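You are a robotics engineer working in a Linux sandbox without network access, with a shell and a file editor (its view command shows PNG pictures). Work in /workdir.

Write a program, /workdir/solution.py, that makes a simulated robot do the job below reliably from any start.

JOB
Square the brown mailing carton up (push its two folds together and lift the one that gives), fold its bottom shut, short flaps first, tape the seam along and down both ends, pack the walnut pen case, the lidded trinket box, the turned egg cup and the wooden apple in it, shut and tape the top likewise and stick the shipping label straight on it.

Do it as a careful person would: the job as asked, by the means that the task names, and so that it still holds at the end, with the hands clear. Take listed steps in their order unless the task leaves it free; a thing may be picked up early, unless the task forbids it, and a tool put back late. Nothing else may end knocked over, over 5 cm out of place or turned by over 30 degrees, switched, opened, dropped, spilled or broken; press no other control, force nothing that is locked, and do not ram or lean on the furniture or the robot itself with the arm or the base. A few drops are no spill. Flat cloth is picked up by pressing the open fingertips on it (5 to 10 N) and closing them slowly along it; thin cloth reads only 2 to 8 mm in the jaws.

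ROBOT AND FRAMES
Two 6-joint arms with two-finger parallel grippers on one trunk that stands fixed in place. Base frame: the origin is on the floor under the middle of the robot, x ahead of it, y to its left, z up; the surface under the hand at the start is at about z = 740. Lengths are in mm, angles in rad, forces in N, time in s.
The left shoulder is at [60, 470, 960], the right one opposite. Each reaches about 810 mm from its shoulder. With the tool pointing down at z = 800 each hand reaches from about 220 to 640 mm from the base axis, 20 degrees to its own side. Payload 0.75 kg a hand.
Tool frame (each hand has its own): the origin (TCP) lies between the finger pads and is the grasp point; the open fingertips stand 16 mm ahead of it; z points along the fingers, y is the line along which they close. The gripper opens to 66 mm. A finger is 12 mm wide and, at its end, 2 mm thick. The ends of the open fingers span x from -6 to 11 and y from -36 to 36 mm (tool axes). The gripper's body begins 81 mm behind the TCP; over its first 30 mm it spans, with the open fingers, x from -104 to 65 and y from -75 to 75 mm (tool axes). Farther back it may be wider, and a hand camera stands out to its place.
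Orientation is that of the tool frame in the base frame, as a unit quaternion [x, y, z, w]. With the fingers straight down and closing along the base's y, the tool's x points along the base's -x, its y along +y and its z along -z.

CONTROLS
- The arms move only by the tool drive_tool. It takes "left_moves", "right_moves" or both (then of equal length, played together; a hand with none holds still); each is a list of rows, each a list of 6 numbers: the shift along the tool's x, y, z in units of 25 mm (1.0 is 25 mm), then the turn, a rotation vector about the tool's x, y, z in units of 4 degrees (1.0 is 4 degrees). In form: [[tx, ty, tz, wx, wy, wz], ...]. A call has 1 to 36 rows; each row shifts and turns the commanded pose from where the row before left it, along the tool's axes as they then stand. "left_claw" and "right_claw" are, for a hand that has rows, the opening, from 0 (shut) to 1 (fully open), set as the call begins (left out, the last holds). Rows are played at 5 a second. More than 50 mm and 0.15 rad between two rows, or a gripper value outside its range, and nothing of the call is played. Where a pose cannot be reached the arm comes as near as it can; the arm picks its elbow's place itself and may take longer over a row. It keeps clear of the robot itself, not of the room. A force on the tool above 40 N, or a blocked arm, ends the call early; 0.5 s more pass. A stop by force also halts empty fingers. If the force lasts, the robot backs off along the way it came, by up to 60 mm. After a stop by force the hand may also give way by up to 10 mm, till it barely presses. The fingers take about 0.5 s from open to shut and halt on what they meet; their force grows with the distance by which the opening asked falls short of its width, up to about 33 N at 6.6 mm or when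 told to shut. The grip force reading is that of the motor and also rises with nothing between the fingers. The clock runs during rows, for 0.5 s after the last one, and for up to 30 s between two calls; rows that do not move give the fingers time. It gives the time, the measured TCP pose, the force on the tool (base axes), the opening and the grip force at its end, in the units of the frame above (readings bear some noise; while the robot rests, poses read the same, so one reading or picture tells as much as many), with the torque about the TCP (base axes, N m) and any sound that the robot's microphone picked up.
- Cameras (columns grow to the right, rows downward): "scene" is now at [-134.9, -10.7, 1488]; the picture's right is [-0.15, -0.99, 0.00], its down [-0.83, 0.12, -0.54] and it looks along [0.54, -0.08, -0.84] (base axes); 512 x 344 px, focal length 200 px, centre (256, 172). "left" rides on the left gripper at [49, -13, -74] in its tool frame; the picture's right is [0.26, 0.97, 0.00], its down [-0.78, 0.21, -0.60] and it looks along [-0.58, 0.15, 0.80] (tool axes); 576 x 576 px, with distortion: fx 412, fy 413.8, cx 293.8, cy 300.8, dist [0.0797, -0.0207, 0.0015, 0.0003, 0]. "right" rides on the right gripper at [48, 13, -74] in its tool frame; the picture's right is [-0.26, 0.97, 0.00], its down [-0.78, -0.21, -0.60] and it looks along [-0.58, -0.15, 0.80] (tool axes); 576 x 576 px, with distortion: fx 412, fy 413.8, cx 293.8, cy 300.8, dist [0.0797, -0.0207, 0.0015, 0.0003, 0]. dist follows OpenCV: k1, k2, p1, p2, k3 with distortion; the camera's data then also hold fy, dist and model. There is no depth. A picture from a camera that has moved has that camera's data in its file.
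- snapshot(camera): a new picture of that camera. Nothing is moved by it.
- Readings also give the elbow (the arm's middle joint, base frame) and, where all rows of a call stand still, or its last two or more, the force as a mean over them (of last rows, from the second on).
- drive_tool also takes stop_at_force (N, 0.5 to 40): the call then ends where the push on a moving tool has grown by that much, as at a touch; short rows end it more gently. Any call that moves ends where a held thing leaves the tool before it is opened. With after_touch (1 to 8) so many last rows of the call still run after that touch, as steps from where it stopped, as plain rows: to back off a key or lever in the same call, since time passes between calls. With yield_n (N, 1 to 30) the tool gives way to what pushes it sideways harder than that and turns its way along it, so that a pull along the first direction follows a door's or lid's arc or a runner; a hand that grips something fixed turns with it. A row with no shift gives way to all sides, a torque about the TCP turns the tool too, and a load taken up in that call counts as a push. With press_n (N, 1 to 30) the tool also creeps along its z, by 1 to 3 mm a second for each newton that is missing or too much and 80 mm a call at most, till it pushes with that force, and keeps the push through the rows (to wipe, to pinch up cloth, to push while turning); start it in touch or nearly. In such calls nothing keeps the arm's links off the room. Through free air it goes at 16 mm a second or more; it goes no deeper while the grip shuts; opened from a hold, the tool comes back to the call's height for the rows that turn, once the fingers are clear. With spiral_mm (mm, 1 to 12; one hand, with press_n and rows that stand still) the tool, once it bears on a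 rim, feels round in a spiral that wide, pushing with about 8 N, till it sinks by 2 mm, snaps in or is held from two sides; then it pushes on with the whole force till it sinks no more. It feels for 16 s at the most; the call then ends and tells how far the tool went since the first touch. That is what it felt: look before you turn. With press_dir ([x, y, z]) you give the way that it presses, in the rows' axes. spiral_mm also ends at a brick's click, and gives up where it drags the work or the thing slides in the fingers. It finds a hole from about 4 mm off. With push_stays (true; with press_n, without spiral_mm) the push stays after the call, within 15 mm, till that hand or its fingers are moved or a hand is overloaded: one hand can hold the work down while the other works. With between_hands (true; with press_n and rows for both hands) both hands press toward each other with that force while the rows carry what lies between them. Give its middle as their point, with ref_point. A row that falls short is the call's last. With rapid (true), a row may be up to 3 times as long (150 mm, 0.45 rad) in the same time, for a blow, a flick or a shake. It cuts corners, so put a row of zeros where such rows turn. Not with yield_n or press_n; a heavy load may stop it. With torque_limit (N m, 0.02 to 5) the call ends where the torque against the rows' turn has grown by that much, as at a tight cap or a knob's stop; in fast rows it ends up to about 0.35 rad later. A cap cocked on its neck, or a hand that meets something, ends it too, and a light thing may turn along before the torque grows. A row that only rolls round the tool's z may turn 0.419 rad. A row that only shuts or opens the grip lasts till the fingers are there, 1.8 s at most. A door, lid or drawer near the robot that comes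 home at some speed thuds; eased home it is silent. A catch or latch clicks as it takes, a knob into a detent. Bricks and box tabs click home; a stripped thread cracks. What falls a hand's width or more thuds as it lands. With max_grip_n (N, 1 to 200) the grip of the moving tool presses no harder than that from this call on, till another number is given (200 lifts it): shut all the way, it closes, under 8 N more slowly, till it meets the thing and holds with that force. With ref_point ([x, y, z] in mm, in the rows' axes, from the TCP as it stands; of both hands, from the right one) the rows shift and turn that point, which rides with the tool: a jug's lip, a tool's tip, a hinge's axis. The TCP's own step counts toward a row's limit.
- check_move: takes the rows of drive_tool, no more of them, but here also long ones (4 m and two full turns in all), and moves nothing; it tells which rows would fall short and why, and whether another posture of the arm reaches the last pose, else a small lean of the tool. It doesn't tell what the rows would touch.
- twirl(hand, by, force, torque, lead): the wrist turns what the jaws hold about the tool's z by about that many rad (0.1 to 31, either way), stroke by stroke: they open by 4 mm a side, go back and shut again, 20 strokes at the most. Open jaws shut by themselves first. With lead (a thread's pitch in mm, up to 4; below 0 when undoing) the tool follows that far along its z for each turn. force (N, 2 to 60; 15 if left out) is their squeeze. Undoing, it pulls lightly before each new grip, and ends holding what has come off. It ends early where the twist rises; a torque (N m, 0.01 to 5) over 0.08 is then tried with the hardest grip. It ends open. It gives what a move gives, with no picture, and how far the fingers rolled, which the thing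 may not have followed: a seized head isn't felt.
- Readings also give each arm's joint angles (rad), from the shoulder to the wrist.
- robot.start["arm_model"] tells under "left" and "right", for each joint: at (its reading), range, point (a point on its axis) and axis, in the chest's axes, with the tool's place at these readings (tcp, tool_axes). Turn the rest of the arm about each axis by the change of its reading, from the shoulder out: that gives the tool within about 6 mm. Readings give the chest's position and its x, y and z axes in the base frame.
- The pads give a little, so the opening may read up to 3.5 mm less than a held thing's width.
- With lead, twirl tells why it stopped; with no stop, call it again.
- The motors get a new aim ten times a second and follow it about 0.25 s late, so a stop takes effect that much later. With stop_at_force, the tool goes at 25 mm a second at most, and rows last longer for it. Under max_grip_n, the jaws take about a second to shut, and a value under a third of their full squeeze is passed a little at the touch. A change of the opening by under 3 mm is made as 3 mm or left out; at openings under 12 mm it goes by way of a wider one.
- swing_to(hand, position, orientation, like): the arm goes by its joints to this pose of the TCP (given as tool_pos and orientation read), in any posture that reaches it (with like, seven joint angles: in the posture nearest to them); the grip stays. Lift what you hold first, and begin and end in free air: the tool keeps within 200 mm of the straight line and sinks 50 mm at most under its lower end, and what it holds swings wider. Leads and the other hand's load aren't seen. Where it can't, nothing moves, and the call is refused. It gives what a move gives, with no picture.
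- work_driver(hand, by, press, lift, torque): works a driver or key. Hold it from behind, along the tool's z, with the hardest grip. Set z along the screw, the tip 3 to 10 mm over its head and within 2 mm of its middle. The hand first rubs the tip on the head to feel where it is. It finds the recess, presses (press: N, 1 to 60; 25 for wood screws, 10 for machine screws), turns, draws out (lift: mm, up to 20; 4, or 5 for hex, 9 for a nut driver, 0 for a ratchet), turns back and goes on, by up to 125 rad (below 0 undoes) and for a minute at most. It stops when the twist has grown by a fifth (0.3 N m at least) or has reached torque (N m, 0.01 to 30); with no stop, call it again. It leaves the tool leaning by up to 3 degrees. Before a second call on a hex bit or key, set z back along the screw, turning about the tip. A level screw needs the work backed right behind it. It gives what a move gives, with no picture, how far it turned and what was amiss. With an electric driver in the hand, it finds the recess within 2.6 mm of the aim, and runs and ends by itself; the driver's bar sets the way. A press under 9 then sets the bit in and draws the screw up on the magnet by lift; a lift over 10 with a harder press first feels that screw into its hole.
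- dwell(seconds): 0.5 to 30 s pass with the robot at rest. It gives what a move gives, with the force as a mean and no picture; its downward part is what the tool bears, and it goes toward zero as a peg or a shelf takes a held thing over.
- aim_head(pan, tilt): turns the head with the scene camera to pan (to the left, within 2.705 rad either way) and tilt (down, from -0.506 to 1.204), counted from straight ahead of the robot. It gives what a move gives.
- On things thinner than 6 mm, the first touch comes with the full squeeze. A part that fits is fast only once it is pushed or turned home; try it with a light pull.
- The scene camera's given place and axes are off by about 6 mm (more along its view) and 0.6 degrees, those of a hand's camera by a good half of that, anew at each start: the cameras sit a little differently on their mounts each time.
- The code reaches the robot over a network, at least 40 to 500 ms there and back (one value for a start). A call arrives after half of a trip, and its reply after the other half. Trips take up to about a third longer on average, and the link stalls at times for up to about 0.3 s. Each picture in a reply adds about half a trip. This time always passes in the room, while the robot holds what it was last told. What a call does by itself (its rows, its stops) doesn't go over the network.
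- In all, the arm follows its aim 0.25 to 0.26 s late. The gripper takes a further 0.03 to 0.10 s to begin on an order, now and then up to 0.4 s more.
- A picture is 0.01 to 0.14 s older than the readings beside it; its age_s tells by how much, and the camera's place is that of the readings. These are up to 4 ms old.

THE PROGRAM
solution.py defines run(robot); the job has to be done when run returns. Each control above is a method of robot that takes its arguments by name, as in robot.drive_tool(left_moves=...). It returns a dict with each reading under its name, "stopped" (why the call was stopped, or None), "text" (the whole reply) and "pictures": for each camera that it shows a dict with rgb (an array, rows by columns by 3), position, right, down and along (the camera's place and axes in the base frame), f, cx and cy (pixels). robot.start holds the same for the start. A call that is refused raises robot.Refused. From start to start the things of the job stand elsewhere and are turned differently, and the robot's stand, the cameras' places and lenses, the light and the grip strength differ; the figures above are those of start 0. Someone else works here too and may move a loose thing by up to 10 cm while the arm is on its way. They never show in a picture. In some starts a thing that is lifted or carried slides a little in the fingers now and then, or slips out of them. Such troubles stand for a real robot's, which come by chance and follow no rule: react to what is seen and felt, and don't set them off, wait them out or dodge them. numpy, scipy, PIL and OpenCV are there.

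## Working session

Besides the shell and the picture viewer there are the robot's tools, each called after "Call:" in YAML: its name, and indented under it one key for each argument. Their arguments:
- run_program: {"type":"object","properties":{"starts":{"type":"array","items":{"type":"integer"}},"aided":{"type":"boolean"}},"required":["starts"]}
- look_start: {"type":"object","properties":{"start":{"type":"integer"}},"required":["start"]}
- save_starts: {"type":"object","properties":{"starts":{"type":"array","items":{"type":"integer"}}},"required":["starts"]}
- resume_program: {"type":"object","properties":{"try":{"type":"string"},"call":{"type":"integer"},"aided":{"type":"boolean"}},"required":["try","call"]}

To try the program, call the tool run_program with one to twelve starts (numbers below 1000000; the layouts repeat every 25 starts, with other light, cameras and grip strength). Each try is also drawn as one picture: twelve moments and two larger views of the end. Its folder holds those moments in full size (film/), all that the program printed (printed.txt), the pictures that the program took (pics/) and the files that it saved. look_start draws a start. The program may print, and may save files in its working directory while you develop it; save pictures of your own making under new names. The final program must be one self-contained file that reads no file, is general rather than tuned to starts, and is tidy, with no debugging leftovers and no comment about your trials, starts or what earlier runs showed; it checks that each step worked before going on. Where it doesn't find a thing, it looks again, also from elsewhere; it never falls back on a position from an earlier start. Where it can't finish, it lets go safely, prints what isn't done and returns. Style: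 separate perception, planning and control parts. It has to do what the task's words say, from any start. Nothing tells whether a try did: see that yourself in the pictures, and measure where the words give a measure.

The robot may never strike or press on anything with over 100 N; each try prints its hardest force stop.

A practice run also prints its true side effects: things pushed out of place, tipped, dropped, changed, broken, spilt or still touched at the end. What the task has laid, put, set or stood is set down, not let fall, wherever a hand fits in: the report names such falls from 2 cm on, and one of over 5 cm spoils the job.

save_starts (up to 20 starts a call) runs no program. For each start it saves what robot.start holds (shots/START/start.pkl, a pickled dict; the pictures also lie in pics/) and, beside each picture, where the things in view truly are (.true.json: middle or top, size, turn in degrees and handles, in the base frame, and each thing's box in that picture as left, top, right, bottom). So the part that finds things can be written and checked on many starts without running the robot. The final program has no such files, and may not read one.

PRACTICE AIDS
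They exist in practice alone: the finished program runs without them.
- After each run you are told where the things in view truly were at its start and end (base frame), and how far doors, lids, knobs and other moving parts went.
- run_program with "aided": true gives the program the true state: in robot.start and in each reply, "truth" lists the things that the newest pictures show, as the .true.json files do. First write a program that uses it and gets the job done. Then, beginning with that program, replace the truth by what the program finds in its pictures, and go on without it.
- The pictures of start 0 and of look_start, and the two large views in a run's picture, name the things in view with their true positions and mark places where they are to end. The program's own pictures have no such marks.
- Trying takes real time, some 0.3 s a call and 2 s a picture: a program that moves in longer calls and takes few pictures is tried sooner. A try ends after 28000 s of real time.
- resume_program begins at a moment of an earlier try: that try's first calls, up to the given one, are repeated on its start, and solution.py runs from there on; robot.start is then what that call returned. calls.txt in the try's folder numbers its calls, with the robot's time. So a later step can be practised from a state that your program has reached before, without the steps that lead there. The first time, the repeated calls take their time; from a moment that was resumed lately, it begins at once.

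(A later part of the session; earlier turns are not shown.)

```bash
cd /workdir && cat src/62_handling.py src/64_carton.py
```

```text
# ======================================================================================
# The job: handling the loose things
# ======================================================================================


def grip_on(cell, hand, name, pose):
    """Shuts a hand on a thing that stands at pose, and checks by the fingers' gap that it has it."""
    cell.body.claw(0, hand)
    if not -7 < hand.gap - THINGS[name].width < 4:
        raise Failed(f"the fingers missed the {name}")
    hand.held = (name, hand.aim.inverse() @ pose)
    del cell.things[name]


def let_go(cell, hand, gap, pose):
    """Opens a hand, which leaves the thing that it held at pose."""
    name = hand.held[0]
    if hand.gap < THINGS[name].width - 12:
        raise Failed(f"the {name} has slipped out")
    cell.body.claw(gap, hand)
    hand.held = hand.load = None
    cell.things[name] = pose


def item_ways(cell, name, goals, tilts, rise=20, without=()):
    carton = cell.carton
    if carton.flaps[0, 0] < -45 * DEG:    # spread flaps give way
        carton = carton.folded(1.2 * SPREAD)
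    return cell.planner([name, *without]).moving(THINGS[name], cell.things[name], goals,
                                                 cell.carton_blocks(carton), tilts, rise)


def move_item(cell, name, goals, tilts, rise=20):
    """Sets an item at the best of goals(), which gives (cost, pose) pairs, and returns its pose
    there. None if no hand can do that."""
    body = cell.body
    ways = item_ways(cell, name, goals(), tilts, rise)
    if ways:
        cell.look_closely(name, cell.alone(ways[0]))
        ways = item_ways(cell, name, goals(), tilts, rise)
    if not ways:
        return None
    take, put = ways
    hand = cell.alone(take)
    body.move({hand: take[1].backed(45)})
    body.settle(hand)
    body.move({hand: take[1]}, 50)
    body.settle(hand)
    grip_on(cell, hand, name, take.detail)
    body.move({hand: take[2]}, 80)
    cell.begin(put)
    body.move({hand: put[1]}, 80)
    body.settle(hand)
    body.move({hand: put[2].shifted(0.5 * Z)}, 30)
    let_go(cell, hand, put.gap, put.detail)
    body.move({hand: put[3]}, 80)
    return put.detail


def rake(cell, name):
    """Draws an item that is too far to be gripped nearer."""
    body = cell.body
    for look in (True, False):
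        way = cell.planner([name]).raking(THINGS[name], cell.things[name], cell.carton_blocks())
        hand = cell.alone(way)
        if look:
            cell.look_closely(name, hand)
    body.move({hand: way[1]}, 50)
    body.settle(hand)
    body.trace({hand: way[2]}, 14, (6, 6))
    cell.things[name] = way.detail[-1]
    body.move({hand: way[3]}, 60, pushes={hand: 0 * Z})


def take_gun(cell):
    """Lifts the tape gun with the right hand, and returns the pose in which it lay."""
    body, hand = cell.body, cell.right
    cell.sight("tape gun", cell.eyes.view())
    for look in (True, False):
        pose = cell.things["tape gun"]
        way = cell.planner(["tape gun"]).taking_gun(pose)
        cell.begin(way)
        if look:
            cell.look_closely("tape gun", hand)
    body.move({hand: way[1].backed(35)})
    body.settle(hand)
    body.move({hand: way[1]}, 40)
    body.settle(hand)
    grip_on(cell, hand, "tape gun", way.detail)
    hand.load = (5.0, hand.held[1]([25, 0, 29]))
    body.move({hand: way[2:]}, 60)
    return pose


def lay_gun(cell, pose):
    body, hand = cell.body, cell.right
    way = cell.planner().taking_gun(pose)
    cell.go(hand, hand.arm.joints(way[-1], way.start))
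    body.settle(hand)
    body.move({hand: [way[3], way[2]]}, 50)
    hand.load = (2.0, hand.load[1])
    body.move({hand: way[1]}, 40)
    hand.load = None
    body.press({hand: 0 * Z}, 2)
    let_go(cell, hand, way.gap, way.detail)
    body.move({hand: way[0]})


def spots_for(cell, name, keep_free=None, count=30):
    """Free places for a thing. The gun's own place is none of them."""
    taken = blocks_of(cell.things, [name]) + cell.carton_blocks() + cell.fixtures
    if name != "tape gun":
        taken += GUN.blocks_at(cell.gun_home)
    return free_spots(name, cell.things[name], cell.table, [Room(taken)] + [keep_free] * bool(keep_free), count)


def put_aside(cell, name, keep_free):
    """Moves a thing out of the room that is to be kept free. False if that can't be done now."""
    if name in ITEMS:
        return bool(move_item(cell, name, lambda: spots_for(cell, name, keep_free), ALL_GRIPS))
    for _, spot in spots_for(cell, name, keep_free):
        try:
            cell.planner([name]).taking_gun(spot)
        except Failed:
            continue
        take_gun(cell)
        lay_gun(cell, spot)
        return True
    return False


def clear(cell, keep_free, names):
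    """Puts the named things aside, and with them the items that hem them in."""
    names = list(names)
    hemming = [name for name in ITEMS if name in cell.things and name not in names
               and any(cell.things[name].apart(cell.things[other])[0] < 120 for other in names)]
    while names:
        moved = next((name for name in names + hemming if put_aside(cell, name, keep_free)), None)
        if moved is None:
            raise Failed(f"there is no way to put the {names[0]} aside")
        (names if moved in names else hemming).remove(moved)


def pack(cell, name):
    """Puts an item in its place in the carton. If need be it is first brought to a handier place,
    and other items are cleared out of its way."""
    thing, shoulder = THINGS[name], cell.right.arm.shoulder

    def slot():
        return [(0, cell.carton.pose @ Pose(np.add(SLOTS[name], FLOOR * Z)))]

    def handier():
        now = cell.things[name].p
        return [(cost, spot) for cost, spot in spots_for(cell, name, count=400) if np.linalg.norm(spot.p - now) > 30
                and np.linalg.norm(spot.p - shoulder) < max(np.linalg.norm(now - shoulder) - 25, 560)]

    for _ in range(6):
        cell.park()
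        cell.track()
        cell.seek([each for each in ITEMS if each not in cell.packed])
        pose = move_item(cell, name, slot, UPRIGHT_GRIPS, 100)
        if pose:
            cell.packed[name] = cell.carton.pose.inverse() @ cell.things.pop(name)
            return
        if move_item(cell, name, handier, ALL_GRIPS):
            continue
        ways, passed = item_ways(cell, name, handier(), ALL_GRIPS, without=ITEMS), [cell.things[name]]
        if not ways and thing.symmetry:
            ways = [cell.planner(ITEMS).raking(thing, cell.things[name], cell.carton_blocks())]
            passed = ways[0].detail
        if not ways:
            break
        keep_free = swept_room(ways[:1], [part for each in passed for part in thing.blocks_at(each)])
        others = [each for each in ITEMS if each in cell.things and each != name
                  and intrudes(keep_free, each, cell.things[each])]
        if others:
            clear(cell, keep_free, others)
        elif thing.symmetry:
            rake(cell, name)
    raise Failed(f"the {name} can't be brought to the carton")


# ======================================================================================
# The job: working on the carton
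# ======================================================================================


def slide(cell, goal):
    """Slides the flat carton to goal with two fingertips on it."""
    body = cell.body
    way = cell.planner().sliding(cell.carton.place, goal)
    hand = cell.alone(way)
    body.move({hand: way[1]}, 40)
    body.press({hand: -6 * Z})
    body.trace({hand: way[2]}, 14, (9, 9), extra=2, press=-6 * Z)
    body.press({hand: -2 * Z})
    body.move({hand: way[2].backed(60)}, 60, pushes={hand: 0 * Z})
    cell.carton = lying_carton(goal, FLAT_LEAN)


def open_out(cell, force):
    """Pushes the flat carton's folds together with force and lifts the right one till the short
    walls stand at 78 degrees. Returns with both hands on it, or False if it doesn't give."""
    body, left, right = cell.body, cell.left, cell.right
    for look in (True, False):
        stop, lift = cell.planner().squaring(cell.carton.place)
        cell.begin(stop)
        cell.begin(lift)
        if look:
            cell.track(left, right)
    place = cell.carton.place
    along = place.R[:, 0]

    def raise_fold(leans, push, speed):
        diagonal = unit(place.R @ [LONG + SHORT * np.cos(leans[-1] * DEG), 0, SHORT * np.sin(leans[-1] * DEG)])
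        body.move({left: [stop[1]] * len(leans), right: [fold_pose(place, lean) for lean in leans]}, speed, rows=4,
                  pushes={left: max(push - 3, 0.8 * push) * along - 8 * Z, right: -push * diagonal})

    body.move({left: stop_pose(place, 8, 15), right: lift[1].shifted(14 * Z)})
    body.move({left: stop_pose(place, 8, 2), right: lift[1].shifted(2 * Z)}, 40)
    body.move({left: stop[1], right: fold_pose(place, 2).shifted(3 * along)}, 20)
    body.settle(right, within=0.6)
    body.press({left: -8 * Z}, 4)
    for leans, push in (([2], 6), ([2], 13), ([7], 13)):
        raise_fold(leans, push, 20)
    before = right.pose.p
    for leans, push in (([7], force), ([10, 14], 16), ([18, 22, 26, 30], 8)):
        raise_fold(leans, push, 15)
    if not 8 < (before - right.pose.p) @ along < 45:
        raise_fold([22, 14, 7, 2], 8, 30)
        body.press({left: 0 * Z, right: 0 * Z}, 5)
        body.move({left: [stop_pose(place, 8, 2), stop[0]], right: [lift[1], lift[0]]}, 60)
        return False
    raise_fold([35, 40, 45, 50], 5, 40)
    raise_fold([57, 64, 71, 78], 3, 40)
    return True


def overfold(cell, place, first, last):
    """With the right fingers on the carton's upper fold, at lean first, folds it on to last and
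    lets it spring back (angles in degrees)."""
    body, left, right = cell.body, cell.left, cell.right

    def inward(lean, force):
        return {right: -force * place.R @ [np.cos(lean * DEG), 0, np.sin(lean * DEG)]}

    def arc(start, end, count):
        return [fold_pose(place, lean, np.interp(lean, [107, 142], [55, 62])) for lean in np.linspace(start, end, count)]

    body.move({right: fold_pose(place, first + 3, 55)}, 20, rows=4, pushes=inward(first, 16))
    if left.push.any():
        body.press({left: 0 * Z})
        body.move({left: [left.aim.shifted(10 * Z - 6 * place.R[:, 0]), left.aim.backed(170)]})
    body.move({right: arc(first + 3, 92, 4)}, 40, pushes=inward(84, 12))
    body.move({right: arc(95, 106, 4)}, 40, pushes=inward(88, 4))
    body.move({right: arc(107, last, 7)}, 40, pushes={right: 0 * Z})
    body.wait(8)
    body.move({right: arc(last, 100, 6) + [fold_pose(place, lean, over).shifted(up * Z) for lean, over, up
                                           in ((90, 45, 4), (75, 35, 12), (70, 35, 70))]}, 40)
    cell.carton = lying_carton(place @ Pose([-20, 0, 0]), SQUARE)
    cell.park()
    cell.track(slack=30)


def square_up(cell):
    """Opens the flat carton out and folds it so far over that it springs back to square."""
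    body, right, fold_to = cell.body, cell.right, 142
    if cell.track().lean < 10 * DEG:
        if not any(open_out(cell, force) for force in (24, 28, 32)):
            raise Failed("the carton's folds don't give")
        place = cell.carton.place
        body.move({right: [fold_pose(place, 76, over) for over in (-10, 10, 30, 50)]}, 100,
                  pushes={right: -4 * place.R @ [np.cos(55 * DEG), 0, np.sin(55 * DEG)]})
        overfold(cell, place, 76, fold_to)
    for _ in range(3):
        lean, place = cell.carton.lean / DEG, cell.carton.place
        if lean > 85:
            break
        fold_to = min(fold_to + 91 - lean, 158)
        cell.go(right, right.arm.joints(fold_pose(place, lean - 8, 45).shifted(40 * Z)), FULL_GAP)
        body.move({right: [fold_pose(place, lean - 8, 45).shifted(8 * Z), fold_pose(place, lean, 55)]}, 40)
        overfold(cell, place, lean, fold_to)
    if abs(cell.carton.lean - SQUARE) > 10 * DEG:
        raise Failed("the carton doesn't stay square")


def stand_up(cell):
    """Stands the lying carton at the place of work, its near end up."""
    body, hand = cell.body, cell.right
    cell.park()
    way = cell.planner().standing_up(cell.track())
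    cell.begin(way)
    body.move({hand: way[1:3]}, 80)
    body.settle(hand)
    body.claw(0, hand)
    if not 0.5 < hand.gap < 9:
        raise Failed("the fingers missed the carton's wall")
    body.move({hand: way[3]}, 60)
    body.move({hand: way[4:-3]})
    body.move({hand: way[-3].shifted(2 * Z)}, 40)
    body.settle(hand)
    body.claw(44, hand)
    cell.carton = way.detail
    body.move({hand: way[-2:]}, 80)
    cell.park()
    cell.track()


def tip_over(cell):
    """Lays the standing carton on its side, its open end toward the robot."""
    body = cell.body
    cell.park()
    ways = {cell.begin(way): way for way in cell.planner().tipping(cell.track())}

    def squeeze(index):
        return {hand: -7 * way.detail[index] for hand, way in ways.items()}

    body.move({hand: way[1].shifted(5 * way.detail[0]) for hand, way in ways.items()}, 60)
    body.settle(*ways)
    body.move({hand: way[1] for hand, way in ways.items()}, 20, rows=8, pushes=squeeze(0))
    body.move({hand: way[2] for hand, way in ways.items()}, 50)
    body.move({hand: way[3:-2] for hand, way in ways.items()}, 70, pushes=squeeze(-1))
    body.move({hand: way[-2] for hand, way in ways.items()}, 30)
    body.move({hand: way[-2].shifted(3 * way.detail[-1]) for hand, way in ways.items()}, 20, rows=6,
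              pushes=dict.fromkeys(ways, 0 * Z))
    cell.carton = cell.carton.placed(TIPPED).over().resting()
    body.move({hand: way[-1] for hand, way in ways.items()}, 60)
    cell.park()
    cell.track()


def spread_flaps(cell):
    """Bends both long flaps out, so that the gripper fits into the carton."""
    body = cell.body
    ways = {cell.begin(way): way for way in cell.planner().spreading(cell.track())}
    body.move({hand: way[1] for hand, way in ways.items()}, 60)
    body.trace({hand: way[2:] for hand, way in ways.items()}, most=(6, 10))
    body.move({hand: [way[7], way[5], way[5].shifted(50 * Z)] for hand, way in ways.items()}, 60,
              pushes=dict.fromkeys(ways, 0 * Z))
    cell.carton = cell.carton.folded(SPREAD)
    cell.park()
    if cell.track(flaps=[0, 2]).flaps[0, ::2].max() > -45 * DEG:
        raise Failed("the flaps don't stay spread")


def raise_flaps(cell):
    """Brings the spread flaps upright again."""
    body = cell.body
    cell.park()
    ways = {cell.begin(way): way for way in cell.planner().raising(cell.track(flaps=[0, 2]))}
    body.move({hand: way[1] for hand, way in ways.items()}, 60)
    body.settle(*ways)
    body.claw(0, *ways)
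    if not all(0.5 < hand.gap < 9 for hand in ways):
        raise Failed("the fingers missed a flap")
    body.trace({hand: way[2:] for hand, way in ways.items()}, most=(6, 8))
    body.move({hand: way[-3] for hand, way in ways.items()}, 60, pushes=dict.fromkeys(ways, 0 * Z))
    body.claw(30, *ways)
    body.move({hand: hand.aim.backed(60) for hand in ways})
    cell.carton = cell.carton.folded(np.array([-9, 0, -9, 0]))
    cell.park()
    if cell.track(flaps=[0, 2]).flaps[0, ::2].min() < -28 * DEG:
        raise Failed("the flaps don't stay up")


def fold_flaps(cell):
    """Folds the short flaps in, and the long ones so far over them that they keep them down."""
    body, left, right = cell.body, cell.left, cell.right
    cell.park()
    carton = cell.track(flaps=[0, 2])
    shut, spread = cell.planner().folding_short(carton)
    cell.begin(spread)
    cell.begin(shut)
    body.trace({left: shut.poses, right: spread.poses})
    body.trace({right: [tip_at(carton.pose([0, -22, z]), spread[-1].R) for z in (47, 34)]}, 5)
    body.move({left: [left.aim.backed(25), left.aim.backed(100)]}, pushes={left: 0 * Z})
    cell.carton.flaps[0, 1::2] = 98 * DEG

    pinch = cell.planner().pinching_long(cell.track())
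    cell.begin(pinch)
    body.move({left: pinch[1]}, 60)
    body.settle(left)
    body.claw(0, left)
    if not 0.5 < left.gap < 9:
        raise Failed("the fingers missed the long flap")
    body.trace({left: pinch[2:-2]}, most=(6, 8))
    body.move({right: right.aim.shifted(110 * Z)}, pushes={right: 0 * Z})
    cell.carton.flaps[0, 1:] = np.array([88, 62, 88]) * DEG

    push = cell.planner().pushing_long(cell.track())
    cell.begin(push)
    body.trace({right: push[1:], left: [left.aim] * len(push[1:])}, 8, (12, 9))
    body.move({left: pinch[-2]}, 60, pushes={left: 0 * Z})
    body.claw(16, left)
    body.move({left: pinch[-1]}, 60)
    body.move({right: push[-2:3:-1] + [push[4].backed(110)]}, pushes={right: 0 * Z})
    cell.carton = cell.carton.folded(np.array([50, 88, 38, 88]))
    cell.park(right)

    press = cell.planner().pressing_long(cell.track())
    cell.begin(press)
    body.trace({left: press[1:]}, 9, (8, 10))
    body.move({left: press[-2:1:-1] + [press[2].backed(50)]}, pushes={left: 0 * Z})
    cell.carton = cell.carton.folded(np.array([50, 88, 48, 88]))


def hold_shut(cell):
    """Presses both long flaps down with the left hand, and leaves it there."""
    body, hand = cell.body, cell.left
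    way = cell.planner().holding_shut(cell.track())
    cell.begin(way)
    body.move({hand: way[1]}, 50)
    body.trace({hand: way[2:]}, 7, (6, 16), extra=2, gaps={hand: [66, 50, 38, 34]})
    if (hand.pose.p - way[-1].p)[2] > 7:
        raise Failed("the flaps don't go down")
    cell.carton = Carton(cell.carton.pose, SQUARE, cell.carton.flaps).folded(90)
```

```bash
cd /workdir && cat src/66_taping.py src/70_job.py ex/dev.py tools/go.sh tools/lg.sh tools/ed.py
```

```text
# ======================================================================================
# The job: tape and label
# ======================================================================================


def run_tape(cell):
    """With the gun in the right hand and the left on the flaps: tapes up the far wall, along the
    seam and down the near wall, and cuts the tape there."""
    body, left, right = cell.body, cell.left, cell.right
    cell.begin(cell.planner().taping(cell.carton))
    carton = cell.track()
    way = cell.planner().taping(carton)
    ahead, across = -carton.pose.R[:, 0], carton.pose.R[:, 1]
    out, top, rise = END + ROLLER_RADIUS, LID + ROLLER_RADIUS, way.detail
    right.point = GUN_GRIP.inverse()(ROLLER)

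    def roller():
        return carton.pose.inverse()(right.pose(right.point))

    def roll(stages, press=None):
        for stage in stages:
            right.lean_in(12, 12, press)
            body.move({right: roller_pose(carton, *stage)}, 60, rows=2)

    roll([(out + 10, -4, 110), (out + 6, -4, 120), (out + 4, -4, 120)])
    roll([(out, z, 120) for z in (-4, -4, 10, 25, 38, 48)], 3.5 * ahead)
    sideways = right.push @ across * across
    for k in range(10):
        body.move({right: roller_pose(carton, 114, 56 + 2 * k, 115)}, 40, rows=2,
                  pushes={right: (3.5 + 0.4 * k) * ahead + sideways + 2 * Z})
        if roller()[0] < 98:
            break
    else:
        raise Failed("the roller doesn't get over the edge")
    body.move({right: roller_pose(carton, roller()[0], top, 105)}, rows=2, pushes={right: sideways - 4 * Z})
    roll([(85, top, 95), (85, top, 90)], -8 * Z)
    body.press({right: sideways - 8 * Z}, 2)

    body.move({left: left.aim.shifted(30 * Z)}, 40, pushes={left: 0 * Z})
    aside = cell.planner().holding_aside(carton)
    cell.begin(aside)
    body.move({left: aside[1]}, 40)
    body.press({left: -18 * Z}, 4)

    roll([(85, top, 70)] + [(x, top, 50) for x in (85, 65, 35, 0, -35, -65, -90)] + [(-100, top, 40)], -5 * Z)
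    right.push[2] = 0
    roll([(-112, 59, rise + 12), (-out - 1, 53, rise + 5)])
    for _ in range(5):
        if roller()[0] > 4 - out:
            roll([(-out - 3, 52, rise + 5)])
    roll([(-out - 1, 40, rise)])
    roll([(-out, z, rise) for z in (32, 20, 6, -4)], -3.5 * ahead)
    roll([(-out, -4, angle) for angle in (38, 46, 55, 62)], -3.5 * ahead)
    body.move({right: way[-1]}, 30, pushes={right: 0 * Z})
    right.point = np.zeros(3)
    body.move({right: way[-1].shifted(60 * Z)}, 50)
    body.press({left: 0 * Z}, 2)
    body.move({left: left.aim.backed(90)})


def check_tape(cell):
    """Looks at the seam and at both ends."""
    cell.park()
    carton = cell.track()
    for end, hand in ((-1, cell.left), (1, cell.right)):
        outward, across = end * carton.pose.R[:, 0], carton.pose.R[:, 1]
        directions = [outward + up * Z + side * across for up in (1.0, 1.5) for side in (0, -0.4, 0.4)]
        cell.begin(cell.planner().viewing([hand.arm], carton.pose([end * (END - 15), 0, LID]), 280, directions,
                                          cell.carton_blocks()))
        view = cell.eyes.view(hand)
        cell.park(hand)
        for points in ([[end * x, 0, LID] for x in range(5, 100, 10)], [[end * END, 0, z] for z in range(24, 46, 4)]):
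            share = taped_share(view, carton, points)
            if share is not None and share < 0.5:
                raise Failed("the tape isn't on all of the seam")


def stick_label(cell):
    """Takes the label off its feeder, lays it along the seam and presses it on."""
    body = cell.body
    cell.park()
    cell.track()
    cell.seek(["label"])
    for look in (True, False):
        take, lay, press = cell.planner(["label"]).labelling(cell.things["label"], cell.carton)
        hand = cell.alone(take)
        body.settle(hand)
        if look:
            cell.look_closely("label", hand)
    body.move({hand: take[1]}, 40)
    body.settle(hand)
    body.claw(0, hand)
    body.move({hand: take[2]}, 20)
    body.move({hand: take[3]}, 40)
    cell.go(hand, lay.start)
    body.settle(hand)
    body.move({hand: lay[1:-1]}, 20)
    body.settle(hand)

    presser, goal = cell.begin(press), lay.detail
    for x in (38, 10, -15, -40):
        spot = press[1].shifted(goal.R @ [x - 38, 0, 0])
        body.move({presser: spot.shifted(24 * Z)}, 60)
        body.move({presser: spot}, 30)
        body.press({presser: -5 * Z})
        if x == 38:
            body.claw(lay.gap, hand)
            body.move({hand: hand.aim.shifted(goal.R @ [-25, 0, 2])}, 15)
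            body.move({hand: hand.aim.backed(70)})
            cell.park(hand)
        body.move({presser: spot.shifted(24 * Z)}, 30, pushes={presser: 0 * Z})
    body.move({presser: presser.aim.backed(80)})
    cell.park()


# ======================================================================================
# The job: its steps
# ======================================================================================


class Job:
    def __init__(self, robot):
        self.cell = Cell(robot)

    def steps(self):
        cell = self.cell
        return [("look round", self.look_round),
                ("make room", self.make_room),
                ("square the carton up", lambda: square_up(cell)),
                ("stand it bottom up", lambda: stand_up(cell)),
                ("fold the bottom shut", lambda: fold_flaps(cell)),
                ("tape the bottom", self.tape),
                ("tip the carton over", lambda: tip_over(cell)),
                ("stand it upright", lambda: stand_up(cell)),
                ("spread the flaps", lambda: spread_flaps(cell)),
                *[(f"pack the {name}", lambda name=name: pack(cell, name)) for name in ITEMS],
                ("raise the flaps", lambda: raise_flaps(cell)),
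                ("fold the top shut", lambda: fold_flaps(cell)),
                ("tape the top", lambda: self.tape(cell.gun_home)),
                ("stick the label on", lambda: stick_label(cell))]

    def look_round(self):
        cell = self.cell
        cell.calibrate()
        cell.seek(THINGS)
        cell.fixtures, cell.gun_home = [PLATFORM, backdrop(cell.things)], cell.things["tape gun"]

    def make_room(self):
        """Puts aside what stands in the way, and slides the carton to where both hands reach it."""
        cell = self.cell
        for _ in range(4):
            cell.park()
            start = cell.track().place
            cell.seek(THINGS)
            place, ways, blocks, loose = plan_workplace(cell.left.arm, cell.right.arm, cell.fixtures, cell.things, start)
            if place is start and not loose:
                return
            clear(cell, swept_room(ways, blocks), loose)
            if place is not start:
                slide(cell, place)
        raise Failed("the table doesn't come clear")

    def tape(self, home=None):
        cell = self.cell
        hold_shut(cell)
        pose = take_gun(cell)
        run_tape(cell)
        cell.park(cell.left)
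        lay_gun(cell, home or pose)
        check_tape(cell)

    def recover(self):
        pass

    def do(self, what, step):
        """Tries a step up to three times. False if it can't be done."""
        for _ in range(3):
            try:
                step()
                return True
            except (Failed, self.cell.body.robot.Refused) as trouble:
                print(f"Trouble with the step '{what}': {trouble}.")
                self.recover()
        return False


def run(robot):
    job = Job(robot)
    steps = job.steps()
    for index, (what, step) in enumerate(steps):
        if not job.do(what, step):
            print("Not done: " + ", ".join(what for what, _ in steps[index:]) + ".")
            return
    print("The carton is packed, taped and labelled.")


# ---------------------------------------------------------------- development harness
import pickle, os, sys, json, time, glob, traceback
np.set_printoptions(precision=1, suppress=True, linewidth=220)
DEV = dict(src=None, call=0, stop=None, last=None, quiet=False)
class _P(pickle.Pickler):
    def persistent_id(s, o):
        if isinstance(o, Tap): return 'TAP'
        return o.__name__ if isinstance(o, type) and globals().get(o.__name__) is o else None
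class _U(pickle.Unpickler):
    def persistent_load(s, n): return globals()[n]
def dump(o, path):
    with open(path, 'wb') as f: _P(f).dump(o)
def undump(path): return _U(open(path, 'rb')).load()
def rundir(k): return glob.glob('/workdir/runs/%03d_*' % int(k))[0]
def chain(k):
    """[(folder, first own call, last call used)] from the oldest on"""
    out, upto = [], 10 ** 9
    while k is not None:
        d = rundir(k); m = json.load(open(d + '/parent.json')); out.insert(0, (d, m['call'], upto)); k, upto = m['src'], min(upto, m['call'])
    return out
def records(k):
    R = {}
    for d, a, b in chain(k):
        with open(d + '/rec.pkl', 'rb') as f:
            while True:
                try: r = pickle.load(f)
                except Exception: break
                if r[0] <= b: R[r[0]] = r[1:]
    return R
def packed(rep):
    rep = dict(rep)
    if rep.get('pictures'): rep['pictures'] = {k: dict(p, rgb=cv2.imencode('.png', np.asarray(p['rgb']), [cv2.IMWRITE_PNG_COMPRESSION, 1])[1]) for k, p in rep['pictures'].items()}
    return rep
def unpacked(rep):
    rep = dict(rep)
    if rep.get('pictures'): rep['pictures'] = {k: dict(p, rgb=cv2.imdecode(p['rgb'], 1)) for k, p in rep['pictures'].items()}
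    return rep
class Ended(BaseException): pass
LOGF = None
def log(*a):
    global LOGF
    if DEV['quiet']: return
    LOGF = LOGF or open('log.txt', 'w')
    print(TAP.n, *a, file=LOGF, flush=True)
class Tap:
    def __init__(s, robot, rec):
        s.r, s.rec, s.n, s.T, s.t, s.W = robot, rec, 0, {}, 0, Pose(); s.Refused = robot.Refused
        s.start = unpacked(rec[0][2]) if rec else robot.start; s.f = open('rec.pkl', 'wb'); s.note(s.start); s.warned = 0
        if not rec: pickle.dump((0, 'start', {}, packed(s.start)), s.f)
    def note(s, rep):
        s.t = rep.get('time', s.t)
        for t in rep.get('truth') or []: s.T[t['name'].replace('brown mailing carton', 'c').strip()] = dict(t, n=s.n)
    def __getattr__(s, k):
        if k.startswith('__'): raise AttributeError(k)
        def f(**a):
            if s.n < DEV['call']:
                s.n += 1; name, args, rep = s.rec[s.n]
                same = name == k and set(args) == set(a) and all(np.shape(a[x]) == np.shape(args[x]) and (isinstance(a[x], str) or np.allclose(a[x], args[x], atol=.02)) for x in a)
                if not same:
                    print('REPLAY DIVERGES at', s.n, name, k); raise Ended
                if isinstance(rep, str): raise s.Refused(rep)
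                rep = unpacked(rep)
            else:
                if DEV['stop'] and s.n >= DEV['stop']: raise Ended
                try: rep = getattr(s.r, k)(**a)
                except s.Refused as e:
                    s.n += DEV.get('refused_counts', 1); log('REFUSED', k, e); pickle.dump((s.n, k, a, str(e)), s.f); raise
                s.n += 1; pickle.dump((s.n, k, a, packed(rep)), s.f); s.f.flush()
            s.note(rep)
            if rep.get('stopped'): log('STOP', rep['stopped'])
            elif k != 'snapshot':
                for l in rep.get('text', '').split('\n'):
                    if l and 'joints allow' not in l and not l.startswith(('time', 'left_', 'right_', 'chest', 'head pan')): log('TEXT', l[:160])
            else: log('snap', a['camera'], angles())
            return rep
        return f
def angles():
    return ' '.join('%s=%.0f' % (''.join(w[0] for w in k.split()[1:]), t['now']) for k, t in sorted(TAP.T.items()) if 'now' in t and k[:2] == 'c ' and t['n'] == TAP.n)
def where():
    f, out = sys._getframe(2), []
    while f and len(out) < 2:
        if f.f_code.co_name not in ('follow', 'move', 'press', 'w', 'travel', 'go', 'alone', '<listcomp>', '<dictcomp>', '<genexpr>', '<lambda>'): out.append('%s:%d' % (f.f_code.co_name, f.f_lineno))
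        f = f.f_back
    return '<'.join(out)
def wrap_(cls, name, after):
    old = getattr(cls, name) if cls else globals()[name]
    def w(*a, **k):
        t = time.process_time()
        try: r = old(*a, **k)
        except Failed as e:
            after(e, time.process_time() - t, *a, **k); raise
        after(r, time.process_time() - t, *a, **k); return r
    setattr(cls, name, w) if cls else globals().__setitem__(name, w)
def _follow(r, t, b, paths, *a, **k):
    log('t%.0f' % TAP.t, where(), *['| %s %s lag %s F %s push %s gap %.1f' % (h.name[0], h.pose(h.point), h.lag, np.round(h.force).astype(int), h.push, h.gap) for h in paths])
TRUE = {'tape gun': 'red tape gun', 'label': 'shipping label', 'trinket box': 'lidded trinket box', 'apple': 'wooden apple', 'pen case': 'walnut pen case', 'egg cup': 'turned egg cup'}
def _sight(r, t, c, name, view, *a, **k):
    T = TAP.T.get(TRUE[name]); P = c.things.get(name); e = ''
    if T and P and r is True:
        Q = TAP.W @ Pose(T['centre'], rz((T['yaw'] + 90 * (name == 'label')) * DEG)); s = THINGS[name].symmetry
        e = 'err %s %.1f age %d' % ((P.p - Q.p)[:2], wrap(P.yaw - Q.yaw, s) / DEG if s else 0, TAP.n - T['n'])
    log('SIGHT', name, view.hand, r, P and P.p[:2], P and round(P.yaw / DEG), e, '%.1fs' % t)
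def carton_error(c):
    mine = np.array([b.pose.p for b in c.blocks()[::3]]); e = []
    for k in ('c', 'c right wall', 'c back wall', 'c left wall'):
        T = TAP.T.get(k)
        if T and T['n'] >= TAP.n - 3:
            d = mine - TAP.W(T['centre']); e.append(d[np.linalg.norm(d, axis=1).argmin()])
    T = TAP.T.get('c')
    return 'err %s spread %.1f yaw %.1f' % (np.mean(e, 0), np.abs(e - np.mean(e, 0)).max(), wrap(c.pose.yaw - TAP.W.yaw - T['yaw'] * DEG, np.pi) / DEG) if e and T else ''
def _track(r, t, c, *h, **k):
    if isinstance(r, Failed): return log('TRACK FAILED', where())
    log('TRACK', where(), r.pose.p, 'yaw %.1f lean %.1f' % (r.pose.yaw / DEG, r.lean / DEG), np.round(r.flaps[0] / DEG), carton_error(r), '%.1fs' % t)
def _cal(r, t, c):
    if isinstance(r, Failed): return
    T = TAP.T.get('c')
    if T: TAP.W = c.carton.place @ on_table(*T['centre'][:2], T['yaw'] * DEG).inverse()
    log('CAL', c.carton.place.p, c.carton.pose.yaw / DEG, 'W', TAP.W([400, -150, 740]) - [400, -150, 740], TAP.W.yaw / DEG, c.eyes.head_error.p, c.table.tolist(), '%.1fs' % t)
    for h in c.body.hands.values(): log('CAL', h.name, h.arm.errors[:6] / DEG, h.arm.errors[6:9])
wrap_(Body, 'follow', _follow); wrap_(Cell, 'sight', _sight); wrap_(Cell, 'track', _track); wrap_(Cell, 'calibrate', _cal)
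wrap_(None, 'calibrate', lambda r, t, *a: log('CALMISS', np.round(r[1], 1).tolist()))
wrap_(None, 'plan_workplace', lambda r, t, *a: log('WORKPLACE', r if isinstance(r, Failed) else (r[0].p, r[0].yaw / DEG, r[3]), '%.1fs' % t))
wrap_(Planner, 'way', lambda r, t, p, what, *a, **k: where().count('ways:') or not what or log('WAY', what, r if isinstance(r, Failed) else 'room %.0f cost %.0f %s' % (r.room, r.cost, r.arm.name)))
wrap_(Planner, 'moving', lambda r, t, *a, **k: log('MOVING', r and [(w.arm.name, round(w.room), w.detail.p[:2], round(np.arccos(-w[1].R[2, 2]) / DEG)) for w in r], '%.1fs' % t))
_print = print
def print(*a, **k):
    _print(*a, **k)
    if 'file' not in k and 'TAP' in globals():
        log('PRINT', *a)
        if sys.exc_info()[0]: log('  at', ' > '.join('%s:%d' % (f.name, f.lineno) for f in traceback.extract_tb(sys.exc_info()[2]) if f.name != 'w'))
def run(robot):
    global TAP, JOB
    rec = records(DEV['src']) if DEV['src'] else None
    json.dump(dict(src=DEV['src'], call=DEV['call']), open('parent.json', 'w'))
    TAP = Tap(robot, rec); first = 0
    cks = sorted((int(f.split('_')[-1][:-4]), f) for d, a, b in (chain(DEV['src']) if rec else []) for f in glob.glob(d + '/ck_*.pkl') if a <= int(f.split('_')[-1][:-4]) <= min(b, DEV.get('frm', DEV['call'])))
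    if cks:
        TAP.n = cks[-1][0]; what, JOB, TAP.T, TAP.W, TAP.t = undump(cks[-1][1]); first = [w for w, _ in JOB.steps()].index(what)
    else: JOB = Job(TAP)
    steps = JOB.steps()
    try:
        for i in range(first, len(steps)):
            what, step = steps[i]
            if TAP.n >= DEV['call']: dump((what, JOB, TAP.T, TAP.W, TAP.t), 'ck_%02d_%04d.pkl' % (i, TAP.n))
            log('STEP', i, what, 't%.0f' % TAP.t)
            if not JOB.do(what, step):
                print('Not done from', what, 'call', TAP.n); return
            if what == DEV['last']: break
    except Ended: pass
    print('ended at call', TAP.n)
_recover = Job.recover
def recover(job, *a):
    if DEV.get('once'): print('failed at call', TAP.n); raise Ended
    return _recover(job, *a)
Job.recover = recover
#!/bin/sh
# tools/go.sh "python for DEV" : builds solution.py with the harness
cd /workdir; cat src/*.py ex/dev.py > solution.py; echo "DEV.update($1)" >> solution.py; [ -n "$2" ] && cat $2 >> solution.py; python3 -m py_compile solution.py
#!/bin/sh
# lg.sh run_start from to [all]: log lines between two calls
awk -v a=$2 -v b=$3 '$1>=a && $1<=b' /workdir/runs/$(echo $1 | sed 's/_/_start/')*/log.txt | { if [ -z "$4" ]; then grep -v '^[0-9]* t[0-9]' | grep -v '^[0-9]* snap \(left\|right\)' | grep -v 'SIGHT .* None True'; else grep -- "$4"; fi; } | sed 's/array//g; s/  */ /g' | cut -c1-${W:-200}
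def sub(f,a,b,n=1):
    import glob
    f=glob.glob('/workdir/src/%s*'%f)[0] if f[0].isdigit() else f
    s=open(f).read(); assert s.count(a)>=1,('missing',f,a); assert n==0 or s.count(a)==n,(f,a,s.count(a)); open(f,'w').write(s.replace(a,b))
```

```bash
cd /workdir && cat tools/mock.py tools/mock_more.py tools/mockall.sh tools/rp.py tools/views.py tools/vm.py tools/mont.py; cat runs/052_start4/printed.txt; ls runs/052_start4
```

```text
"""kinematic stand-in with perfect perception: mock.py [-v] layouts..  checks planning, rows and unplanned collisions"""
import sys,pickle,glob,time,traceback,os
exec(compile(''.join(open(f).read() for f in sorted(glob.glob('/workdir/src/*.py'))),'/workdir/solution.py','exec'))
np.set_printoptions(precision=1, suppress=True, linewidth=220)
V='-v' in sys.argv; L=pickle.load(open('/workdir/tmp/lay2.pkl','rb')); LAST=os.environ.get('LAST'); JIT=int(os.environ.get('JIT',0))
class Mock:
    class Refused(Exception): pass
    def __init__(s,lay):
        s.q=dict(lay['q']); s.gap={h:66. for h in HANDS}; s.A={h:Arm(h) for h in HANDS}; s.t=s.n=s.pics=0; s.start=s.rep(); s.cpu=time.process_time(); s.most=0
    def rep(s):
        r=dict(stopped=None,text='',time=s.t)
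        for h in HANDS:
            P=s.A[h].tool(s.q[h]); r[h+'_tool_pos']=P.p; r[h+'_orientation']=Rotation.from_matrix(P.R).as_quat(); r[h+'_joint angles']=np.insert(s.q[h],2,0); r[h+'_finger_gap']=s.gap[h]; r[h+'_force']=[0,0,0]
        return r
    def drive_tool(s,**a):
        n=set(); s.n+=1
        for h in HANDS:
            if h+'_moves' not in a: continue
            assert 1<=len(a[h+'_moves'])<=36; n.add(len(a[h+'_moves'])); hand=s.cell.body.hands[h]; s.q[h]=hand.goal.copy()
            if hand.point.any() and abs(hand.push[2]-2)<1e-6: s.q[h]+=hand.arm.torques(hand.q,hand.push*[1,1,0],hand.aim(hand.point))/JOINT_STIFFNESS
            if h+'_claw' in a:
                s.gap[h]=a[h+'_claw']*66
                if s.gap[h]==0:
                    f=sys._getframe(1); names=[]
                    while f: names.append(f.f_code.co_name); name=f.f_locals.get('name') if f.f_code.co_name=='grip_on' else locals().get('name'); f=f.f_back
                    if 'claw' in names: s.gap[h]=THINGS[name].width-1 if 'grip_on' in names else 0 if 'stick_label' in names else 3
            for r in a[h+'_moves']: assert np.linalg.norm(r[:3])<=2 and np.linalg.norm(r[3:])*4*DEG<=.15
        assert len(n)==1; s.t+=.2*n.pop()+.5
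        return s.rep()
    def swing_to(s,hand,position,orientation,like): s.q[hand]=np.delete(like,2); s.t+=3; s.n+=1; return s.rep()
    def aim_head(s,**k): return s.rep()
    def dwell(s,**k): return s.rep()
def where():
    f,out=sys._getframe(2),[]
    while f and len(out)<2:
        if f.f_code.co_name not in('follow','move','press','travel','go','alone','trace','<lambda>','<dictcomp>'): out.append('%s:%d'%(f.f_code.co_name,f.f_lineno))
        f=f.f_back
    return '<'.join(out)
_follow=Body.follow; SEEN=set()
def follow(b,paths,claws=None,*a,**k):
    cell=b.robot.cell; n=max(map(len,paths.values())); w=where()
    for i in range(0,n,2):
        B={h:arm_balls(h.arm,paths[h][min(i,len(paths[h])-1)] if h in paths else h.q,hand_balls((claws or {}).get(h,h.gap) or h.gap,h.carried)) for h in b.hands.values()}
        hits=[('arms',ball_gap(*B.values())+4)]
        for h in paths:
            hits+=[(h.name+' '+nm,Room(THINGS[nm].blocks_at(p)).clearance(B[h])+3) for nm,p in cell.things.items() if not(nm=='label' and 'stick' in w)]+[(h.name+' fixture',Room(cell.fixtures).clearance(B[h])+3),(h.name+' limit',100*(h.arm.spare(paths[h][min(i,len(paths[h])-1)])+.01))]
        for nm,c in hits:
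            if c<0 and (nm,w) not in SEEN: SEEN.add((nm,w)); print('   HIT',nm,round(c),w)
    return _follow(b,paths,claws,*a,**k)
Body.follow=follow
def calibrate_(c):
    body=c.body; lay=body.robot.lay; flat=lay['F']
    body.follow({hand: joint_path(hand.arm, [hand.q, PARKED[name]]) for name, hand in body.hands.items()})
    if JIT:
        for h in body.hands.values(): h.arm.errors=np.clip(RNG.normal(size=12),-1.8,1.8)*ERROR_SPREAD
    c.carton,c.table=lying_carton(flat,FLAT_LEAN),lay['table']
def sight(c,name,view,anywhere=False):
    c.things.setdefault(name,c.body.robot.lay['T'][name]); return True
def track(c,*h,**k):
    c.body.robot.pics+=1+len(h)+len(c.parked()); return c.carton
Cell.calibrate,Cell.sight,Cell.track=calibrate_,sight,track
def view(e,h=None): e.body.robot.pics+=1
Eyes.view=view; taped_share=lambda *a:1
if os.path.exists('/workdir/tools/mock_more.py'): exec(open('/workdir/tools/mock_more.py').read())
_mv=Planner.moving
def mv(p,*a,**k):
    t=time.process_time(); r=_mv(p,*a,**k)
    if V: print('   moving',r and [(w.arm.name, round(w.room), w.detail.p[:2].round().tolist(), round(np.arccos(-w[1].R[2, 2]) / DEG)) for w in r], '%.1fs' % (time.process_time()-t))
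    return r
Planner.moving=mv
_pw=plan_workplace
def plan_workplace(*a):
    t=time.process_time(); r=_pw(*a); print('   workplace',r[0].p[:2],'' if r[0] is not a[-1] else 'as is',round((r[0].yaw-a[-1].yaw)/DEG),r[3],'%.0fs'%(time.process_time()-t)); return r
for s in [int(a) for a in sys.argv[1:] if a[0]!='-'] or range(25):
    RNG=np.random.default_rng(s+100*JIT); lay=dict(L[s]); J=lambda v:on_table(*(np.array(v)+(JIT>0)*RNG.normal(size=3)*[2,2,.01]))
    lay['F']=J(lay['flat']); lay['T']={n:J(v) for n,v in lay['things'].items()}; m=Mock(lay); m.lay=lay; job=Job(m); m.cell=job.cell; SEEN.clear(); t0=time.process_time(); print('LAYOUT',s,flush=True)
    for what,step in job.steps():
        t=time.process_time()
        try: step()
        except Failed as e:
            print('  FAILED',what,':',e,'@',' > '.join('%s:%d'%(f.name,f.lineno) for f in traceback.extract_tb(sys.exc_info()[2])[1:]),flush=True); TILES.append(picture(job.cell)); cv2.putText(TILES[-1],'%d %s'%(s,what),(2,14),0,.5,(0,0,0),1); break
        if V: print('  ',what,'calls',m.n,'t%.0f cpu %.0f'%(m.t,time.process_time()-t),flush=True)
        if what==LAST: break
    else: print('  OK calls',m.n,'pics',m.pics,'t %.0f cpu %.0f'%(m.t,time.process_time()-t0),flush=True)
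if TILES:
    sys.path.append('/workdir/tools'); from mont import mont; mont(TILES[:12],'/workdir/tmp/m.png',3,1)
def why(arm,poses,gap,blocks,carried=(),q=None):
    out=[]
    for P in poses:
        q=arm.joints(P,q)
        if q is None: out.append('far'); continue
        B=arm_balls(arm,q,hand_balls(gap,carried)); d=np.array([[Room([b]).clearance(x[None]) for x in B] for b in blocks]); i,j=np.unravel_index(d.argmin(),d.shape)
        out.append('sp%.0f q5 %.1f b%d/%d %.0f low%.0f'%(200*arm.spare(q),q[4],i,j,d[i,j],(B[18:37,2]-B[18:37,3]).min()-TABLE))
    print('     ',arm.name,' | '.join(out))
if os.environ.get('WHY'):
    _way=Planner.way
    def way(p,what,arms,options,gap,parts=(),carried=(),**k):
        options=list(options)
        try: return _way(p,what,arms,options,gap,parts,carried,**k)
        except Failed:
            if os.environ['WHY'] in what and 'ways:' not in where():
                print('   WHY',what,len(options),[tuple(b.pose.p[:2].round().astype(int).tolist()) for b in p.blocks])
                for o in options[:int(os.environ.get('N',3))]:
                    for a in arms: why(a,o[1],gap,p.blocks+list(parts),carried)
            raise
    Planner.way=way
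def picture(cell,im=None,extra=()):
    S=.36
    def px(p): p=np.array(p,float)[...,:2]; return np.stack([(450-p[...,1])*S,(820-p[...,0])*S],-1).astype(np.int32)
    im=np.full((int(680*S),int(1280*S),3),255,np.uint8); cv2.polylines(im,[px(cell.table)],True,(255,150,100))
    for b in cell.carton.blocks()+cell.fixtures: cv2.polylines(im,[cv2.convexHull(px(b.corners))],True,(0,120,200))
    for n,P in cell.things.items():
        for b in THINGS[n].blocks_at(P): cv2.polylines(im,[cv2.convexHull(px(b.skin))],True,{'pen':(20,50,90),'tri':(200,0,160),'egg':(0,180,180),'app':(0,140,0),'lab':(0,0,0),'tap':(0,0,255)}[n[:3]],2)
    for y in (470,-470): cv2.circle(im,tuple(px([60,y]).tolist()),int(600*S),(220,220,220))
    im[-1]=0; im[:,-1]=0; return im
TILES=[]
#!/bin/sh
cd /workdir; export OMP_NUM_THREADS=1 OPENBLAS_NUM_THREADS=1; tools/build.sh
python3 tools/mock.py $(seq 0 2 24) > tmp/mock_a.txt 2>&1 & python3 tools/mock.py $(seq 1 2 23) > tmp/mock_b.txt 2>&1; wait
cat tmp/mock_a.txt tmp/mock_b.txt | grep -v 'as is 0 \[\]' | tr '\n' '~' | sed 's/~LAYOUT/\nL/g; s/~ */; /g; s/workplace//g; s/trinket box/tri/g; s/egg cup/egg/g; s/pen case/pen/g' | cut -c1-${1:-260}
"""offline replay: exec this, then replay(run, call[, frm]) -> JOB, VIEWS{n: view}, STATE{n: (things, carton)}. old=True uses the run's own code"""
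import glob,os,sys,copy
os.makedirs('/workdir/tmp/rp',exist_ok=True); os.chdir('/workdir/tmp/rp'); sys.path.append('/workdir/tools'); from mont import mont
SRC=os.environ.get('OLD')
exec(compile(open(glob.glob('/workdir/runs/%03d_*/solution.py'%int(SRC))[0]).read().split('\nDEV.update')[0] if SRC else ''.join(open(f).read() for f in sorted(glob.glob('/workdir/src/*.py'))+['/workdir/ex/dev.py']),'/workdir/solution.py','exec'))
VIEWS,STATE={},{}
def _v(r,t,e,*a): VIEWS[TAP.n]=r; STATE[TAP.n]=(dict(JOB.cell.things),copy.deepcopy(JOB.cell.carton),dict(TAP.T)) if 'JOB' in globals() else None
wrap_(Eyes,'view',_v)
class Dead:
    class Refused(Exception): pass
    def __getattr__(s,k): raise Ended
def replay(src,call,frm=None):
    DEV.update(src=src,call=call,frm=call if frm is None else frm); run(Dead())
def draw(view,solids=(),col=(0,255,0),im=None,hidden=True,crop=None,z=None):
    z=z or (1 if view.hand else 3)
    if im is None:
        im=(255*(view.rgb[...,::-1]/255.)**.7).astype(np.uint8).copy()
        if hidden: im[view.hidden>0,2]=np.minimum(im[view.hidden>0,2].astype(int)+40,255)
        im=cv2.resize(im,None,fx=z,fy=z,interpolation=cv2.INTER_CUBIC)
    for s in solids:
        if np.min((s-view.pose.p)@view.pose.R[:,2])>20: cv2.polylines(im,[cv2.convexHull((((view.project(thickened(s))+.5)*z-.5)*8).astype(np.int32))],True,col,1,cv2.LINE_AA,3)
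    return im
def around(im,view,p,r,z=None):
    z=z or (1 if view.hand else 3); u,v=(view.project(p)*z).astype(int); im=cv2.copyMakeBorder(im,r,r,r,r,0); return im[v:v+2*r,u:u+2*r]
def out(ims,cols=3,scale=1): mont(ims,'/workdir/tmp/m.png',cols,scale)
"""views.py run frm call : saves the views of a run (replayed with its own code) to tmp/views_<run>.pkl"""
import sys,os; os.environ['OLD']=sys.argv[1]
exec(open('/workdir/tools/rp.py').read())
replay(int(sys.argv[1]),int(sys.argv[3]),int(sys.argv[2]))
dump((VIEWS,STATE,TAP.W),'/workdir/tmp/views_%s.pkl'%sys.argv[1]); print(sorted(VIEWS))
"""montage of the newest run's v/ pictures: vm.py cols scale [numbers | f<k> for film frames]"""
import sys,glob,cv2,numpy as np,os
sys.path.append('/workdir/tools'); from mont import mont
d=os.environ.get('RUN') or sorted(glob.glob('/workdir/runs/*'))[-1]; ims=[]
sel=sys.argv[3:]
fs=[glob.glob(d+'/film/%02d_*'%int(s[1:]))[0] if s[0]=='f' else glob.glob(d+'/v/%03d_*.png'%int(s))[0] for s in sel] if sel else [f for f in sorted(glob.glob(d+'/v/*.png')) if 'scene' not in f]
for f in fs:
    im=cv2.imread(f)
    if 'film' in f: im=cv2.resize(im[40:340,170:570],None,fx=1.44,fy=1.44,interpolation=cv2.INTER_CUBIC)
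    if 'scene' in f: im=cv2.resize(im[70:286,112:400],None,fx=2,fy=2,interpolation=cv2.INTER_CUBIC)
    im=(255*(im/255.)**0.65).astype(np.uint8); cv2.putText(im,os.path.basename(f)[:-4],(4,22),0,.8,(0,255,255),2); ims.append(im)
mont(ims,'/workdir/tmp/m.png',int(sys.argv[1]),float(sys.argv[2]))
import sys,cv2,numpy as np
def mont(files,out,cols,scale=1.0,crop=None,label=True):
    ims=[]
    for f in files:
        im=cv2.imread(f) if isinstance(f,str) else f
        if crop: im=im[crop[1]:crop[3],crop[0]:crop[2]]
        im=cv2.resize(im,None,fx=scale,fy=scale,interpolation=cv2.INTER_CUBIC if scale>1 else cv2.INTER_AREA)
        if label and isinstance(f,str): cv2.putText(im,'/'.join(f.split('/')[-3:]).replace('pics/','')[-30:],(3,14),0,0.45,(0,255,255),1)
        ims.append(im)
    h=max(i.shape[0] for i in ims);w=max(i.shape[1] for i in ims)
    rows=(len(ims)+cols-1)//cols
    M=np.zeros((rows*h,cols*w,3),np.uint8)
    for k,i in enumerate(ims): M[k//cols*h:k//cols*h+i.shape[0],k%cols*w:k%cols*w+i.shape[1]]=i
    cv2.imwrite(out,M)
if __name__=='__main__':
    mont(sys.argv[4:],sys.argv[1],int(sys.argv[2]),float(sys.argv[3]))
Trouble with the step 'tape the bottom': there is no room or reach to take the tape gun.
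failed at call 270
ended at call 270
calls.txt
ck_00_0000.pkl
ck_01_0043.pkl
ck_02_0109.pkl
ck_03_0149.pkl
ck_04_0171.pkl
ck_05_0257.pkl
film
film.png
log.txt
parent.json
pics
printed.txt
rec.pkl
solution.py
```

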